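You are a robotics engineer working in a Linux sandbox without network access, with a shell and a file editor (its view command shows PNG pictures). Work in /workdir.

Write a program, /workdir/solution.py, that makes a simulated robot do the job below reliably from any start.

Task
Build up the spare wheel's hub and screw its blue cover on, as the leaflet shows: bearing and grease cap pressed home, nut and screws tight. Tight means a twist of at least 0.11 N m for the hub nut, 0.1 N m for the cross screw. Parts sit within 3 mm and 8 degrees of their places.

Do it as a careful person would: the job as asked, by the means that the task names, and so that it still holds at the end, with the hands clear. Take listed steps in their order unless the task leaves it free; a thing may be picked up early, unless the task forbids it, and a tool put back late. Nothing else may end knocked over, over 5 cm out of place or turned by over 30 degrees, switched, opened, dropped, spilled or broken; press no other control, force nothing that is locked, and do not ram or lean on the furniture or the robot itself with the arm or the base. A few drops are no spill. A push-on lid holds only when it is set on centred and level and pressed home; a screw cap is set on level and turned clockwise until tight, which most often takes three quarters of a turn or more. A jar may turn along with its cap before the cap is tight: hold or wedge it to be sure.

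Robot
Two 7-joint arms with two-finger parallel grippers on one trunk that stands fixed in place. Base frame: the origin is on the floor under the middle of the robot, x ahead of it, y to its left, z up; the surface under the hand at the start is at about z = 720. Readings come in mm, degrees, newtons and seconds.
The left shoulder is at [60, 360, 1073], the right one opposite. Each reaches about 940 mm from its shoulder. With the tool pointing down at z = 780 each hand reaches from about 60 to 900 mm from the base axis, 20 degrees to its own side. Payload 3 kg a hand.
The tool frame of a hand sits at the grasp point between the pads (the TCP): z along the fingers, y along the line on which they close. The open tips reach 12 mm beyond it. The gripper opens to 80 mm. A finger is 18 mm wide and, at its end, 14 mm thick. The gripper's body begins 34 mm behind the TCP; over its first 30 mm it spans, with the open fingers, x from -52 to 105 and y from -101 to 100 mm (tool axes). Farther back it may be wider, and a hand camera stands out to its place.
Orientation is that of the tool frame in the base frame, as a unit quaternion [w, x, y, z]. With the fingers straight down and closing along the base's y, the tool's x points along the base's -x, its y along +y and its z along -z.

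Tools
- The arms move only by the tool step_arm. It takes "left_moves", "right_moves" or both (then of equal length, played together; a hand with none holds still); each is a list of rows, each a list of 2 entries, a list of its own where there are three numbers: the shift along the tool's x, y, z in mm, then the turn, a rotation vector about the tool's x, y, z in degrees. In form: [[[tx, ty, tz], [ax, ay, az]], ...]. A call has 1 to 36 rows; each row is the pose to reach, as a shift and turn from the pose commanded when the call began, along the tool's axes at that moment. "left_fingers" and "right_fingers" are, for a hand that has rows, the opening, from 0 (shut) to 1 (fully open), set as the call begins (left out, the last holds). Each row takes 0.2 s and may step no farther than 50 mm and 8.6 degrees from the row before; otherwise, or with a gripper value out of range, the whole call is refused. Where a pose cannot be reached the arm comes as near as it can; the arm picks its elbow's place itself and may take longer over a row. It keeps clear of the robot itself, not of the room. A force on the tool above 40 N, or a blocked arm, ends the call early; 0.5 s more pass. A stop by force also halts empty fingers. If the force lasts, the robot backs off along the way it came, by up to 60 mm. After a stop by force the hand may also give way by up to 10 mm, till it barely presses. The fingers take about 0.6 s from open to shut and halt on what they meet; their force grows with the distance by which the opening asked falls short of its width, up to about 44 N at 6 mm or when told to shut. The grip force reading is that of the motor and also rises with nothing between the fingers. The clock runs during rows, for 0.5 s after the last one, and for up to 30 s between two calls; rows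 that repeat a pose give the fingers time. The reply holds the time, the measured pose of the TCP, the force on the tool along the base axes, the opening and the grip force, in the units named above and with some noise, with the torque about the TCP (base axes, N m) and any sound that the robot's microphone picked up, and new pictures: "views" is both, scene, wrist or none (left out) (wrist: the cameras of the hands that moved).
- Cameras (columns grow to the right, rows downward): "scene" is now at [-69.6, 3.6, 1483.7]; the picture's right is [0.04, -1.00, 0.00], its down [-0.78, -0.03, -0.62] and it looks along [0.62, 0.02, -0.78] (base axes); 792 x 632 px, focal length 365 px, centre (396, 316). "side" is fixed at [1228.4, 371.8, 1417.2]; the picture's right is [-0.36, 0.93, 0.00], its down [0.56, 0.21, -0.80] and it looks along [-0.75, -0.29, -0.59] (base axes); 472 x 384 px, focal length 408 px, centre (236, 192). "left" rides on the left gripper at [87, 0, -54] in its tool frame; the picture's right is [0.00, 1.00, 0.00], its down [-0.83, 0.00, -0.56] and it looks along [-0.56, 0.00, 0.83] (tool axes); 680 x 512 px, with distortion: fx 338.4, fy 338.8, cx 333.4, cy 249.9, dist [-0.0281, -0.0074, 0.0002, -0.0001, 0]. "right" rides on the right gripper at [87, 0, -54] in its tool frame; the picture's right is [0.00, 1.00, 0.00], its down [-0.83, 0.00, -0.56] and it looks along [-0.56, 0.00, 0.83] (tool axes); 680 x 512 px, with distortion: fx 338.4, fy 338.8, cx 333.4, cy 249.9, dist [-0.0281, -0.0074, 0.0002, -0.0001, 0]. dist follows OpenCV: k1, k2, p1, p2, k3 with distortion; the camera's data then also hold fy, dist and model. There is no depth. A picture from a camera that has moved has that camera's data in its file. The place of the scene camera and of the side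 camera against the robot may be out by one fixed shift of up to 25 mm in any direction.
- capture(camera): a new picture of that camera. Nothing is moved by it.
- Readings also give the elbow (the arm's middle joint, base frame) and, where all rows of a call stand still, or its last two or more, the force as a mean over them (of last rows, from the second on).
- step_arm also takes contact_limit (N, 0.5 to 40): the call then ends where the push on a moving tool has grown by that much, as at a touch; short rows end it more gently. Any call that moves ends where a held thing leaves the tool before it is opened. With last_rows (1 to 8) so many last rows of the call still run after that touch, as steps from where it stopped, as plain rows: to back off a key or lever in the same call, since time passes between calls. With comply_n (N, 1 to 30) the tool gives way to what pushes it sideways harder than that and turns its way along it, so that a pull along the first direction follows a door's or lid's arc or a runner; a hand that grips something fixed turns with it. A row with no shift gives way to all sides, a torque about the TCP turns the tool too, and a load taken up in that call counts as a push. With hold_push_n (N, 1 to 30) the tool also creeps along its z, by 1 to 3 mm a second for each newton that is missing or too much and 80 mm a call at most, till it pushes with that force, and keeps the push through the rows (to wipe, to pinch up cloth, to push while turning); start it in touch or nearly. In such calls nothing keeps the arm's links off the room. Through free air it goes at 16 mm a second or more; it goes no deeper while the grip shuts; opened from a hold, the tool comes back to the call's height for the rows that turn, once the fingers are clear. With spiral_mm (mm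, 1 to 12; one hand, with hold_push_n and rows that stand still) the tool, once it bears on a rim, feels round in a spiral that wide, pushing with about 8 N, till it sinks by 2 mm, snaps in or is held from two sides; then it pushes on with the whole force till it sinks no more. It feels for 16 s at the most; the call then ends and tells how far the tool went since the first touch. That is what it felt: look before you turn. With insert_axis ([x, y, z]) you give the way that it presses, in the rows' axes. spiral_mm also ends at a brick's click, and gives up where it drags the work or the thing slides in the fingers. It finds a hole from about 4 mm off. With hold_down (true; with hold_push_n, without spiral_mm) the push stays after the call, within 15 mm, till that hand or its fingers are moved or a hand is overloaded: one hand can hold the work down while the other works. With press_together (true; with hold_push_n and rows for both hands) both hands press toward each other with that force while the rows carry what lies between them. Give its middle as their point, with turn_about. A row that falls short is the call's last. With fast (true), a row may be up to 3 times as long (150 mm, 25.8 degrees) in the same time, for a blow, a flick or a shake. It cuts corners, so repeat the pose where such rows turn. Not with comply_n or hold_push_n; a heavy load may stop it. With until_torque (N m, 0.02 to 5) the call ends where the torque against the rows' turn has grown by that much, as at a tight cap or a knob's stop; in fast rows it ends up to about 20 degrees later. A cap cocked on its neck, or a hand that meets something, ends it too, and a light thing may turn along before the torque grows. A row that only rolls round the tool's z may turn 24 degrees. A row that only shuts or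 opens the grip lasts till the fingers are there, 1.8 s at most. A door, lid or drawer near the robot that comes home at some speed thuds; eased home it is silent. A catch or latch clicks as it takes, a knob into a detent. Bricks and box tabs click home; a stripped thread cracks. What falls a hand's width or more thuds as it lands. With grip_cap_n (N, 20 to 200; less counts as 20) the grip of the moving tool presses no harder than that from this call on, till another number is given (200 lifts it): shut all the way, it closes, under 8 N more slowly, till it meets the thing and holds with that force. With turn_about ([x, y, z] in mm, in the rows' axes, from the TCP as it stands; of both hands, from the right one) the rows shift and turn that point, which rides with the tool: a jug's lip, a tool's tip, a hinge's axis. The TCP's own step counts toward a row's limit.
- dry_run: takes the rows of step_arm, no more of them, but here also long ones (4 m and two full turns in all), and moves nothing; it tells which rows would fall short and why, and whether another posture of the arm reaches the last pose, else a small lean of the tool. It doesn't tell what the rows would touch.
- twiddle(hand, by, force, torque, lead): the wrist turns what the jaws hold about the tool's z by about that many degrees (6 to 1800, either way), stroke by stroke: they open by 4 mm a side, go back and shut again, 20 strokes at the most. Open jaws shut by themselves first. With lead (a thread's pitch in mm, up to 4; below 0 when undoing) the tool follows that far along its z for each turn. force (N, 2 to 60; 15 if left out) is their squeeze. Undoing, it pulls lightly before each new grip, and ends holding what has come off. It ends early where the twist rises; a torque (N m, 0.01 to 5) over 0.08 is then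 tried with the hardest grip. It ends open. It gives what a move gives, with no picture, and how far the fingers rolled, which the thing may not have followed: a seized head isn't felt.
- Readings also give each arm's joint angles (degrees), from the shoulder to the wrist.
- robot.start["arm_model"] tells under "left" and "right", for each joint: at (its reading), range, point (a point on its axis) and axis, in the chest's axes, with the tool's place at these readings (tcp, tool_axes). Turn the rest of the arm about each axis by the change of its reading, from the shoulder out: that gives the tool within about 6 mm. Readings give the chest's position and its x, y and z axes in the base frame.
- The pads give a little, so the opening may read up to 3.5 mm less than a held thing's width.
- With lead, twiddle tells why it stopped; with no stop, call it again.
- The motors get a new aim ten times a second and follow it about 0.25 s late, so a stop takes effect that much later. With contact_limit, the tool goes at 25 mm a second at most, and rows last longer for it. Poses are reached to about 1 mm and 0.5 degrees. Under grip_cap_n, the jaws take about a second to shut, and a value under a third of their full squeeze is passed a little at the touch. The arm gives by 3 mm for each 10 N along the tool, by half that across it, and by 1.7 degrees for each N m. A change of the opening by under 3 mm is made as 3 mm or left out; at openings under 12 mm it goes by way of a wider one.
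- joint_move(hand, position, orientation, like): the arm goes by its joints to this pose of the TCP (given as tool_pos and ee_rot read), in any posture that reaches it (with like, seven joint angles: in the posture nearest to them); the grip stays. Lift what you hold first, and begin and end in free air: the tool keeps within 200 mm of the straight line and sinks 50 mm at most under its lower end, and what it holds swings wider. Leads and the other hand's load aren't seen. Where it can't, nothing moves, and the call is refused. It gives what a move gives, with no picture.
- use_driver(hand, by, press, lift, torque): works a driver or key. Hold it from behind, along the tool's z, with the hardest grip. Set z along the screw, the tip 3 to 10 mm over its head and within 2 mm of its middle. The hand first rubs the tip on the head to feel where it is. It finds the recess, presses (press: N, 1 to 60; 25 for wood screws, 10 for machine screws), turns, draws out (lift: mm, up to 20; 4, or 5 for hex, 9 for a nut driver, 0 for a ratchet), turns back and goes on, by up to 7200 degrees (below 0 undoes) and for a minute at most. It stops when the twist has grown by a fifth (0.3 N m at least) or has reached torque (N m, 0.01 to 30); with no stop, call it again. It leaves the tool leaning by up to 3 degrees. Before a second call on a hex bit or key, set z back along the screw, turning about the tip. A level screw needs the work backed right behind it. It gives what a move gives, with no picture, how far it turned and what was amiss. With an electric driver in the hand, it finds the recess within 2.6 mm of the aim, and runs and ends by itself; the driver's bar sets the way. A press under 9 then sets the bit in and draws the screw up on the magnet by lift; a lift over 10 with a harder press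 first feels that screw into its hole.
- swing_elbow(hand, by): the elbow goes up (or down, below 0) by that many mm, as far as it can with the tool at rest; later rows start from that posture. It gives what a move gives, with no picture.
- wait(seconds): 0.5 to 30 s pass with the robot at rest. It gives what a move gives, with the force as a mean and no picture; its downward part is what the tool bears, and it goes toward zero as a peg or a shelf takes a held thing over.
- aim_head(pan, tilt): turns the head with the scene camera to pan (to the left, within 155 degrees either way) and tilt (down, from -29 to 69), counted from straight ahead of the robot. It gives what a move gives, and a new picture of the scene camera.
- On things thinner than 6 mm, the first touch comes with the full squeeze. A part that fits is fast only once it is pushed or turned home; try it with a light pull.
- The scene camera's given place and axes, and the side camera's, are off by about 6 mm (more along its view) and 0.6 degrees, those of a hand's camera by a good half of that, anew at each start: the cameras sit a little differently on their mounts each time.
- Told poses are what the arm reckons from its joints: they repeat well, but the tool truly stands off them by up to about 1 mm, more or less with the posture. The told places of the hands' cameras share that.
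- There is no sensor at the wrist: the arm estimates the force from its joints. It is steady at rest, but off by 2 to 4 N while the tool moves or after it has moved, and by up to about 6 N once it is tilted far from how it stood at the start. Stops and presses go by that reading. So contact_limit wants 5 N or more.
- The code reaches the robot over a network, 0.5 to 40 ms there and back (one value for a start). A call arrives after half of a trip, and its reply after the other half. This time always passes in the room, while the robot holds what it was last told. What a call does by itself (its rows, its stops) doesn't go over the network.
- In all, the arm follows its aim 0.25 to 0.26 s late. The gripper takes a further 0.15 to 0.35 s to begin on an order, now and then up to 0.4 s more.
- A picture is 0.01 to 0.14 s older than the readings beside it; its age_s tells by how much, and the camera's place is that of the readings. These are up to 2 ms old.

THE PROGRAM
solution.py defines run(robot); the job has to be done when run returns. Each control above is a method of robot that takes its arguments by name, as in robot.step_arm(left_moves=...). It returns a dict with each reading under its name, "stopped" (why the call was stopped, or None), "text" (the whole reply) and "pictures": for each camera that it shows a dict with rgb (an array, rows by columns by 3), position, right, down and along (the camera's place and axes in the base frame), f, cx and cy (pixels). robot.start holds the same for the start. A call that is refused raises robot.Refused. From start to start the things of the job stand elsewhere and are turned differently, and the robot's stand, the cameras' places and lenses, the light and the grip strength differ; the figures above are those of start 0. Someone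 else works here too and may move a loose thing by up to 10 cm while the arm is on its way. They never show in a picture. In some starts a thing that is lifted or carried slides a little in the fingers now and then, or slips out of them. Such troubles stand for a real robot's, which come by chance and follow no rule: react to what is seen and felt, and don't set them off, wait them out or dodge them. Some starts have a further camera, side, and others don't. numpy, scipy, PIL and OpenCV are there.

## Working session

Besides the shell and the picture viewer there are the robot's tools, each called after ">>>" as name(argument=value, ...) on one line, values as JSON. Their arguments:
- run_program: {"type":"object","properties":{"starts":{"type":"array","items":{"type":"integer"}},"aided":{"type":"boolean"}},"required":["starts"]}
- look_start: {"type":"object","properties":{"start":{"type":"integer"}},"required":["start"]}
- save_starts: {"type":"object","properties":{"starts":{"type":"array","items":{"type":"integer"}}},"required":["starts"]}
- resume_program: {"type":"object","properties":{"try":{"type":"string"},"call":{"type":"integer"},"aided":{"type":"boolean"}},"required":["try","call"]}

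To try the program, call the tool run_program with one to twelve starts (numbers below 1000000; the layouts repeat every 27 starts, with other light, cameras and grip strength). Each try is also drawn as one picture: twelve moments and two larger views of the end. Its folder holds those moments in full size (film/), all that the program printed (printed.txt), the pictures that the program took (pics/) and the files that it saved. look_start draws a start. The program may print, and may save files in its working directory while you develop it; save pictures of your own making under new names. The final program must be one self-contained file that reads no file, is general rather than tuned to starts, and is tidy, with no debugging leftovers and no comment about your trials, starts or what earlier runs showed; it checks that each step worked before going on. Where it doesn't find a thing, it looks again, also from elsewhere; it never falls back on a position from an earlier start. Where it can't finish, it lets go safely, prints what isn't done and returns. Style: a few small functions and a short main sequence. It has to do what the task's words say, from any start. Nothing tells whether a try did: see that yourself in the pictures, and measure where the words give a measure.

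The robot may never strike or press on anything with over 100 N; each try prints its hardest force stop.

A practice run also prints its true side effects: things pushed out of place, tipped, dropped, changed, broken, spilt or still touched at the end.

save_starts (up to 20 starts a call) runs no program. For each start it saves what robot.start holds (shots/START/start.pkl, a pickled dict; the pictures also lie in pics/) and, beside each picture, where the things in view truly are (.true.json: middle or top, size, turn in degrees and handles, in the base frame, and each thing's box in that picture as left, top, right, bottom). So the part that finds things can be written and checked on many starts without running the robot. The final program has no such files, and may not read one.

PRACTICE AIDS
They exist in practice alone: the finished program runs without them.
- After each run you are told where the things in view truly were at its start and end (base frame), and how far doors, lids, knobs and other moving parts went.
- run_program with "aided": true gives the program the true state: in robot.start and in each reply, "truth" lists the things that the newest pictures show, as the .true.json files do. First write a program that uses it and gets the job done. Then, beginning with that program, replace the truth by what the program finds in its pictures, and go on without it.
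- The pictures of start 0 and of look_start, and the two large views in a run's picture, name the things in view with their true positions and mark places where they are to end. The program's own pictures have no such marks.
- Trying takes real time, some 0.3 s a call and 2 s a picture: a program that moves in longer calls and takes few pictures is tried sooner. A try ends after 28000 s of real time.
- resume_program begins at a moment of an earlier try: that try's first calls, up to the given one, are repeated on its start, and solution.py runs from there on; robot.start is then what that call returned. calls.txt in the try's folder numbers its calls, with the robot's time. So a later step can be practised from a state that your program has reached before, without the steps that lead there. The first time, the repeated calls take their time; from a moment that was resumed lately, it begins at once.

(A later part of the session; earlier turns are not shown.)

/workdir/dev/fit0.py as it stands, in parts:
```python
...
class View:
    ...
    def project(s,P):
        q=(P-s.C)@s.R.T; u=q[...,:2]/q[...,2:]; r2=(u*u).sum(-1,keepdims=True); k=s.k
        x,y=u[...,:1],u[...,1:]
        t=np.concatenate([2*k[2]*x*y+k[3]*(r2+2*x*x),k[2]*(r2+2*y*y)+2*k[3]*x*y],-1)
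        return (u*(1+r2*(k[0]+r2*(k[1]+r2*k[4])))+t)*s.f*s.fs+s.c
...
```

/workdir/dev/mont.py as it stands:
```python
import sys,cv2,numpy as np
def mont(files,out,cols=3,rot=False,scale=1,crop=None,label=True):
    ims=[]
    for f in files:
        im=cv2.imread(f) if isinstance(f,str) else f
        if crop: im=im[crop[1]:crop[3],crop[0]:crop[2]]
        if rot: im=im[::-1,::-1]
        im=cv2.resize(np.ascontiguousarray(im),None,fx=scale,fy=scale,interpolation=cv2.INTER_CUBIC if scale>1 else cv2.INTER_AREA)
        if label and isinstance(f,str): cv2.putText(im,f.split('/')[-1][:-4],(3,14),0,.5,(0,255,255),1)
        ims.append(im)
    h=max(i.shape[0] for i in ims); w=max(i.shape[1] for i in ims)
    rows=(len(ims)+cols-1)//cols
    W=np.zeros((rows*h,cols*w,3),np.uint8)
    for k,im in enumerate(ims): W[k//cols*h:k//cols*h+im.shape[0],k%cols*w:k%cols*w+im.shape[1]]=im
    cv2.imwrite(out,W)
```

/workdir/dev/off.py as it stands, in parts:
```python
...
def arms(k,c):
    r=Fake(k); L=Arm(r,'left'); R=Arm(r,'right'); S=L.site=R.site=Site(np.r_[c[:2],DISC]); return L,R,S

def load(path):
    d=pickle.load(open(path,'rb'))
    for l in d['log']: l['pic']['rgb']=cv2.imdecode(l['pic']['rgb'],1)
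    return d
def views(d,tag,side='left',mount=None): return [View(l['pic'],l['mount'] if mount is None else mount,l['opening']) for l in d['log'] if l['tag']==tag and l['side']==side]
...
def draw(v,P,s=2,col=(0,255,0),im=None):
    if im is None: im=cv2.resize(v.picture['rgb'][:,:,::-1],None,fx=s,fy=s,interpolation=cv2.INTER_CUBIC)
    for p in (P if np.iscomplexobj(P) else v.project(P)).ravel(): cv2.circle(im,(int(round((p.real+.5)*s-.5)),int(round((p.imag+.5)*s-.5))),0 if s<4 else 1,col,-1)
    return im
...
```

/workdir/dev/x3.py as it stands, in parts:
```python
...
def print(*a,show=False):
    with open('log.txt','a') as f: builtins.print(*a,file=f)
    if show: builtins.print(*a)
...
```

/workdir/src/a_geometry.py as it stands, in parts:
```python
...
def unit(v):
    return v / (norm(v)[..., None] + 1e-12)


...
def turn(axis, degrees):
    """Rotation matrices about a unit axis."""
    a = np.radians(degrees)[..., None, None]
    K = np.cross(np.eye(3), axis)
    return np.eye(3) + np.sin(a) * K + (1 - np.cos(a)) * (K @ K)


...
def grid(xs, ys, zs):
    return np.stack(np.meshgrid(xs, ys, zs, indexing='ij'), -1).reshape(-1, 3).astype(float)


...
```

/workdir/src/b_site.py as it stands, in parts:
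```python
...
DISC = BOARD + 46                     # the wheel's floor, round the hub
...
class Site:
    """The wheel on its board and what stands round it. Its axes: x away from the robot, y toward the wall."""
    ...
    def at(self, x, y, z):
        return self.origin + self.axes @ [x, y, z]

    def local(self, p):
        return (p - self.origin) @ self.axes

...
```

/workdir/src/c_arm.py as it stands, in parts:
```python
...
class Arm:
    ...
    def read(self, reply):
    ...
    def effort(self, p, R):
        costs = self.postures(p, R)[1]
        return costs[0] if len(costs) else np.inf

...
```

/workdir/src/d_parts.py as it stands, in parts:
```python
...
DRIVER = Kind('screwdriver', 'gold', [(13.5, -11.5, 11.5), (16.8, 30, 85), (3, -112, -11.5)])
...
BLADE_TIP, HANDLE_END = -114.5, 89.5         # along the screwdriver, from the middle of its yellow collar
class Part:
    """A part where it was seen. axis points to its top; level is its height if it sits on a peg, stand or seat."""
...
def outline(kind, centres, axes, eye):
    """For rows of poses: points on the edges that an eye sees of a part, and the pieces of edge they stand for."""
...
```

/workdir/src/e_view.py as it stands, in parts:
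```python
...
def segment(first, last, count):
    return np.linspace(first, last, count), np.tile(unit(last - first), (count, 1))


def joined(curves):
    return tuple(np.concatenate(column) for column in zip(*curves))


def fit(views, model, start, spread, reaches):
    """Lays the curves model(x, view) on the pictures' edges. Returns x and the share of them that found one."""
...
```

View /workdir/v/a.png

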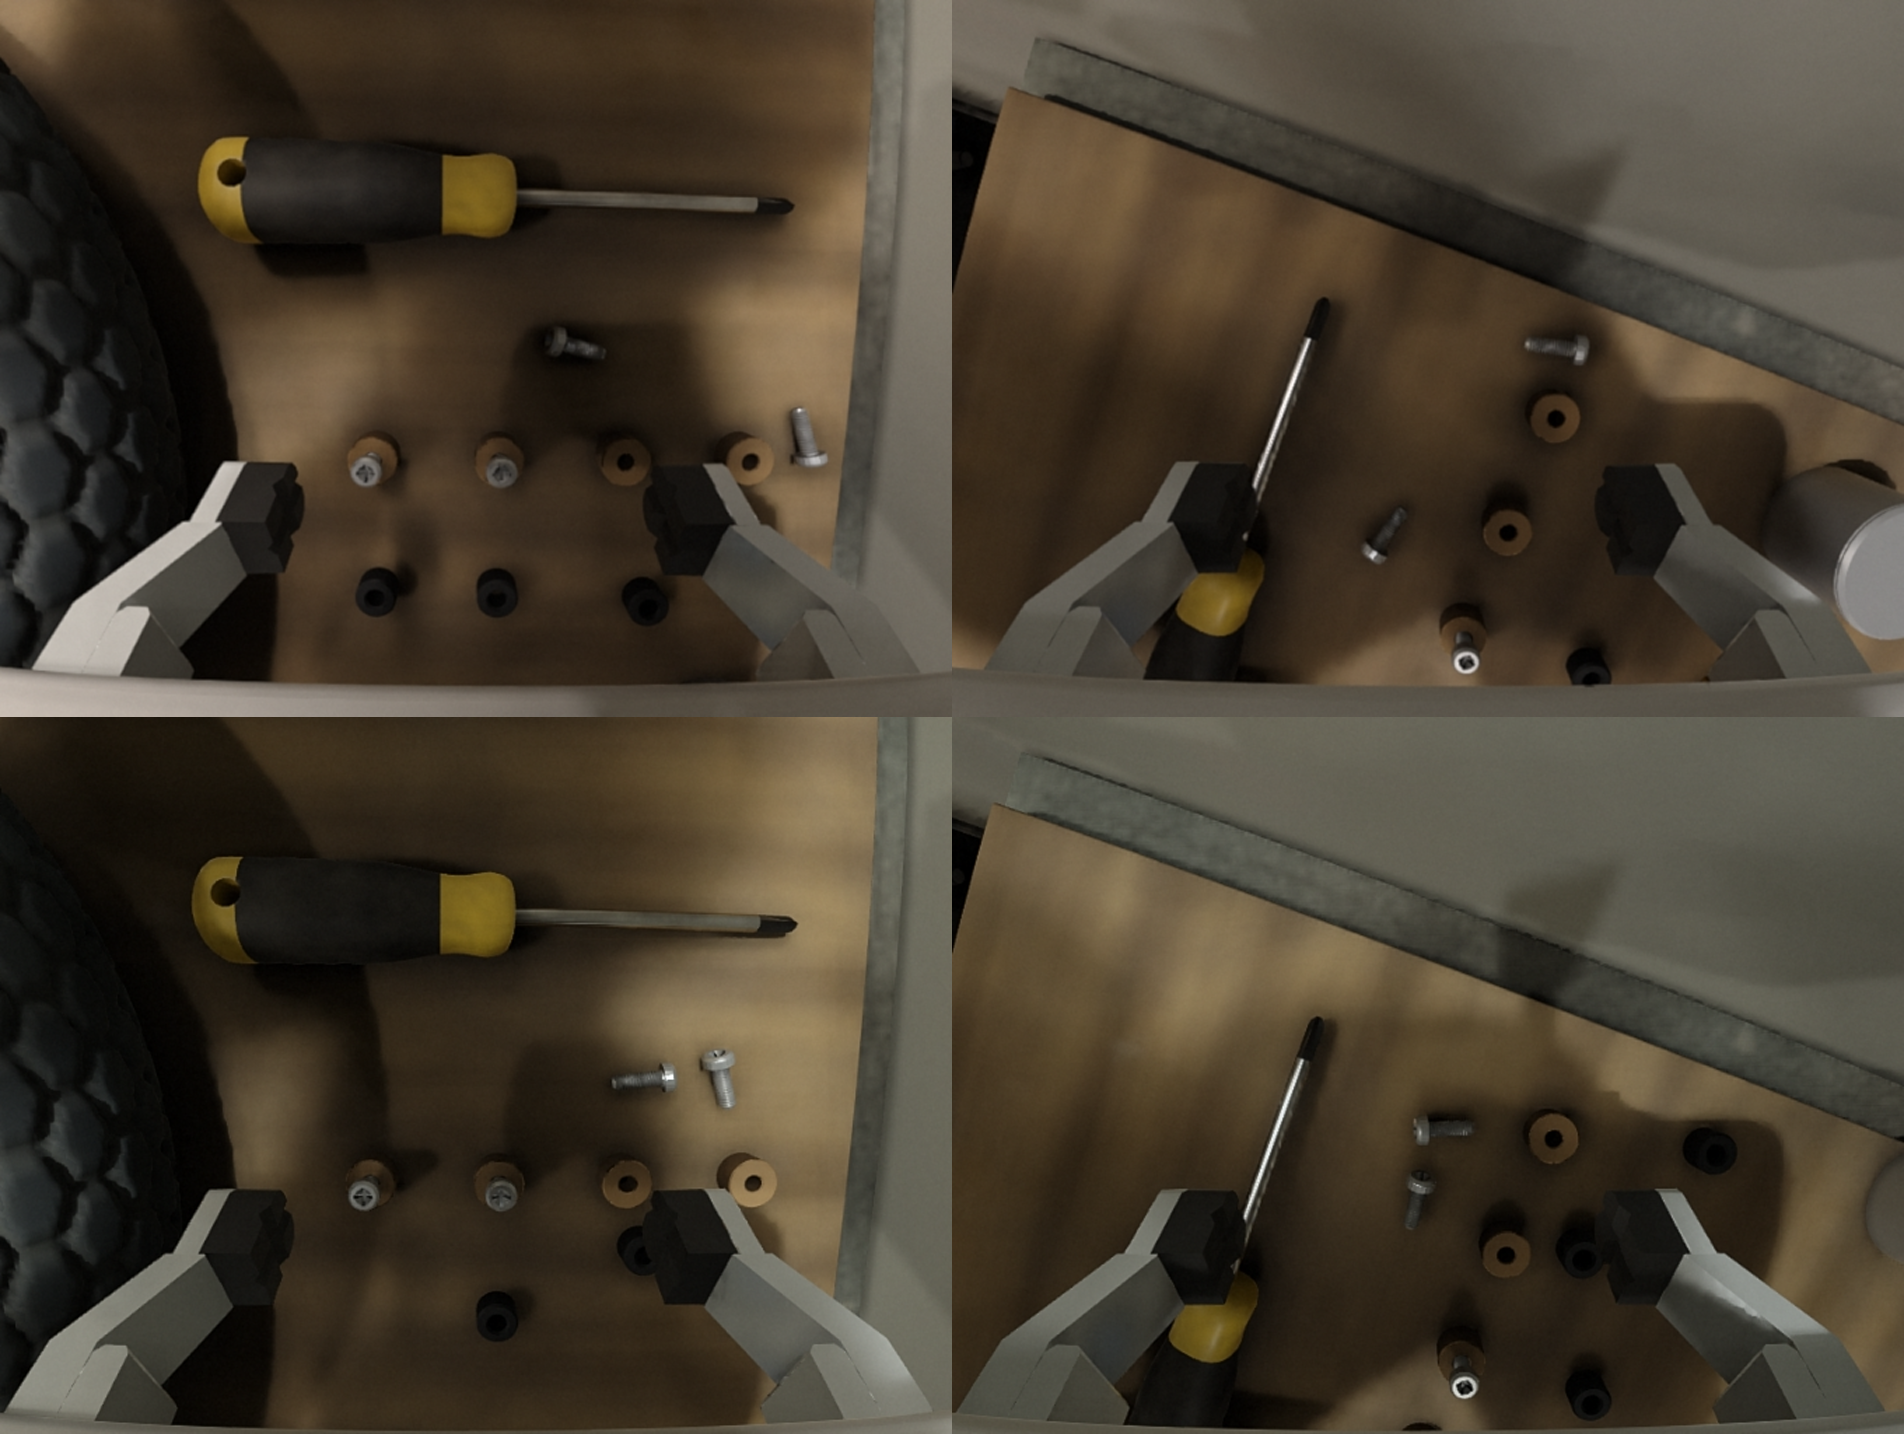

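```bash
cd /workdir; cat > dev/t8.py <<'E'
exec(open('/workdir/dev/off.py').read())
import itertools
L,R,S=arms(7,(437,65))
def frame(x,z): return np.c_[x,np.cross(z,x),z]
out=[]
for H in grid((450,520,590),(-60,0,60,120),(1040,1110)):
  for az in (-120,-90,-60):
    for tilt in (-30,0,25,45):
      h=turn(Z,az)@X; side=np.cross(Z,h); M=turn(side,tilt)   # tilt>0: left hand points down
      d=M@h; a=M@Z
      if tilt: d,a=turn(side,tilt)@h,turn(side,tilt)@Z
      c1=L.effort(H+50*a,frame(-a,d))
      if not np.isfinite(c1): continue
      c2=min((R.effort(H-32*a,frame(s*a,-d)),s) for s in (1,-1))
      c3=min((L.effort(H+67*a,frame(np.cross(s*d,-a),-a)),s) for s in (1,-1))
      out.append((c1+c2[0]+c3[0],H,az,tilt,c1,c2,c3))
out.sort(key=lambda o:o[0])
for o in out[:14]+[o for o in out if o[3]==0][:8]: print('%.1f'%o[0],o[1],o[2],o[3],'%.1f %.1f(%d) %.1f(%d)'%(o[4],*o[5],*o[6]))
E
python dev/t8.py
```

```text
1.0 [ 450.    0. 1110.] -60 45 0.2 0.8(1) 0.0(-1)
1.1 [ 450.   60. 1110.] -60 45 0.2 0.9(-1) 0.0(-1)
1.2 [ 450.  120. 1110.] -60 45 0.2 1.0(-1) 0.0(1)
1.2 [ 520.  120. 1110.] -60 45 0.2 1.0(-1) 0.0(-1)
1.3 [ 450.  -60. 1110.] -90 45 0.2 1.0(1) 0.1(-1)
1.4 [ 450.    0. 1040.] -90 45 0.3 1.1(1) 0.0(1)
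1.4 [ 450.    0. 1110.] -90 45 0.2 1.2(1) 0.1(-1)
1.4 [ 590.  120. 1110.] -90 -30 0.9 0.5(1) 0.1(-1)
1.5 [ 590.    0. 1040.] -90 45 0.2 1.1(1) 0.1(1)
1.5 [ 590.    0. 1040.] -90 -30 1.0 0.4(1) 0.1(-1)
1.5 [ 590.   60. 1040.] -90 0 0.7 0.8(1) 0.0(-1)
1.5 [ 590.    0. 1040.] -90 25 0.5 1.0(-1) 0.0(1)
1.5 [ 590.  -60. 1110.] -90 -30 1.1 0.4(-1) 0.1(-1)
1.5 [ 450.    0. 1040.] -60 45 0.7 0.8(1) 0.0(1)
1.5 [ 590.   60. 1040.] -90 0 0.7 0.8(1) 0.0(-1)
1.5 [ 590.    0. 1040.] -90 0 0.7 0.8(1) 0.0(-1)
1.6 [ 590.  -60. 1110.] -90 0 0.8 0.8(-1) 0.0(1)
1.7 [ 590.    0. 1110.] -90 0 0.9 0.8(-1) 0.0(-1)
1.7 [ 520.  120. 1110.] -90 0 0.7 1.0(1) 0.0(1)
1.8 [ 520.  -60. 1110.] -90 0 0.9 0.8(1) 0.0(1)
1.8 [ 450.  120. 1040.] -90 0 0.7 1.1(1) 0.0(-1)
1.8 [ 590.  -60. 1040.] -90 0 0.8 0.9(1) 0.0(1)
```

```bash
cd /workdir; cat > dev/t9.py <<'E'
exec(open('/workdir/dev/off.py').read())
from scipy.optimize import least_squares
d=load('/workdir/runs/038_start10/data.pkl'); V=views(d,'parts'); S=Site(d['left'][0]+DISC*Z)
def tri(obs):
    f=lambda p: np.concatenate([[(V[i].project(p)-px).real,(V[i].project(p)-px).imag] for i,px in obs])
    r=least_squares(f,S.at(-100,400,745)); return S.local(r.x),r.fun
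c=lambda x,y:(x+.5)/1.4-.5+1j*((y+.5)/1.4-.5)
print('tip',tri([(0,c(793,207)),(7,c(1325-952,298))]))
print('black',tri([(0,c(757,204.5)),(7,c(1312-952,338))]))
ims=[]
for i in range(8):
    v=V[i]; px=v.project(S.at(-100,420,743))
    if 40<px.real<640 and 40<px.imag<470:
        x,y=int(px.real),int(px.imag); im=draw(v,np.array([S.at(-100,427,747),S.at(-100,427,739)]),s=6); ims.append(im[(y-35)*6:(y+35)*6,(x-35)*6:(x+35)*6])
cv2.imwrite('/workdir/v/a.png',np.hstack(ims))
E
python dev/t9.py
```

```text
tip (array([-98.9, 427. , 735.9]), array([ 0. , -0.3,  0.3,  0.1]))
black (array([-98.5, 411.9, 738.7]), array([-0. ,  0.6, -0.6, -0.2]))
```

View /workdir/v/a.png

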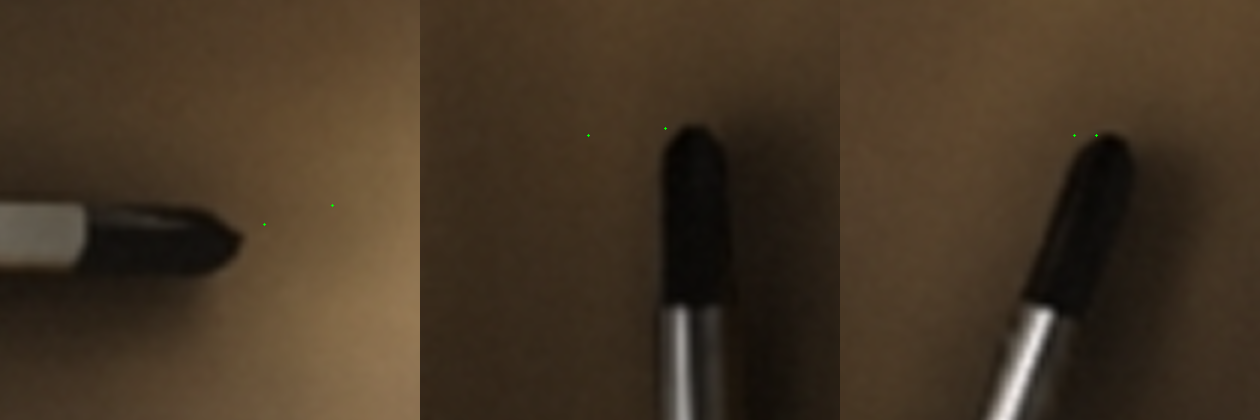

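```bash
cd /workdir; cat > dev/t9.py <<'E'
exec(open('/workdir/dev/off.py').read())
ims=[]
for run in ('038_start10','038_start7'):
    d=load('/workdir/runs/%s/data.pkl'%run); V=views(d,'parts'); S=Site(d['left'][0]+DISC*Z)
    def model(x,v):
        a,b=S.at(x[0],330,x[1]),S.at(x[2],420,x[3]); n=unit(np.cross(b-a,v.eye-a))*x[4]
        return joined([segment(a+n,b+n,30),segment(a-n,b-n,30)])
    U=[V[i] for i in (0,1,6,7)]
    x,sh=fit(U,model,[-99.5,743,-99,737.5,3],[2,3,2,3,.5],(4,3,2,2)); print(run,x.round(2).tolist(),sh, 'tilt',np.degrees(np.arctan((x[1]-x[3])/90)))
    a,b=S.at(x[0],330,x[1]),S.at(x[2],420,x[3]); ax=unit(a-b)
    part=Part(DRIVER,a+ax*18,ax)
    for v in U[:2]+U[3:]:
        P=outline(DRIVER,part.centre[None],ax[None],v.eye)[0][0]
        ims.append(draw(v,np.r_[P,[part.centre+ax*BLADE_TIP,part.centre+ax*HANDLE_END]],s=1,col=(0,255,0)))
cv2.imwrite('/workdir/v/a.png',np.vstack([np.hstack(ims[:3]),np.hstack(ims[3:])]))
E
python dev/t9.py
```

```text
038_start10 [-99.6, 743.8, -98.36, 738.23, 2.33] 0.724619355587135 tilt 3.539659929659037
038_start7 [-99.79, 741.87, -98.26, 737.47, 2.23] 0.7485380116959064 tilt 2.799049245367969
```

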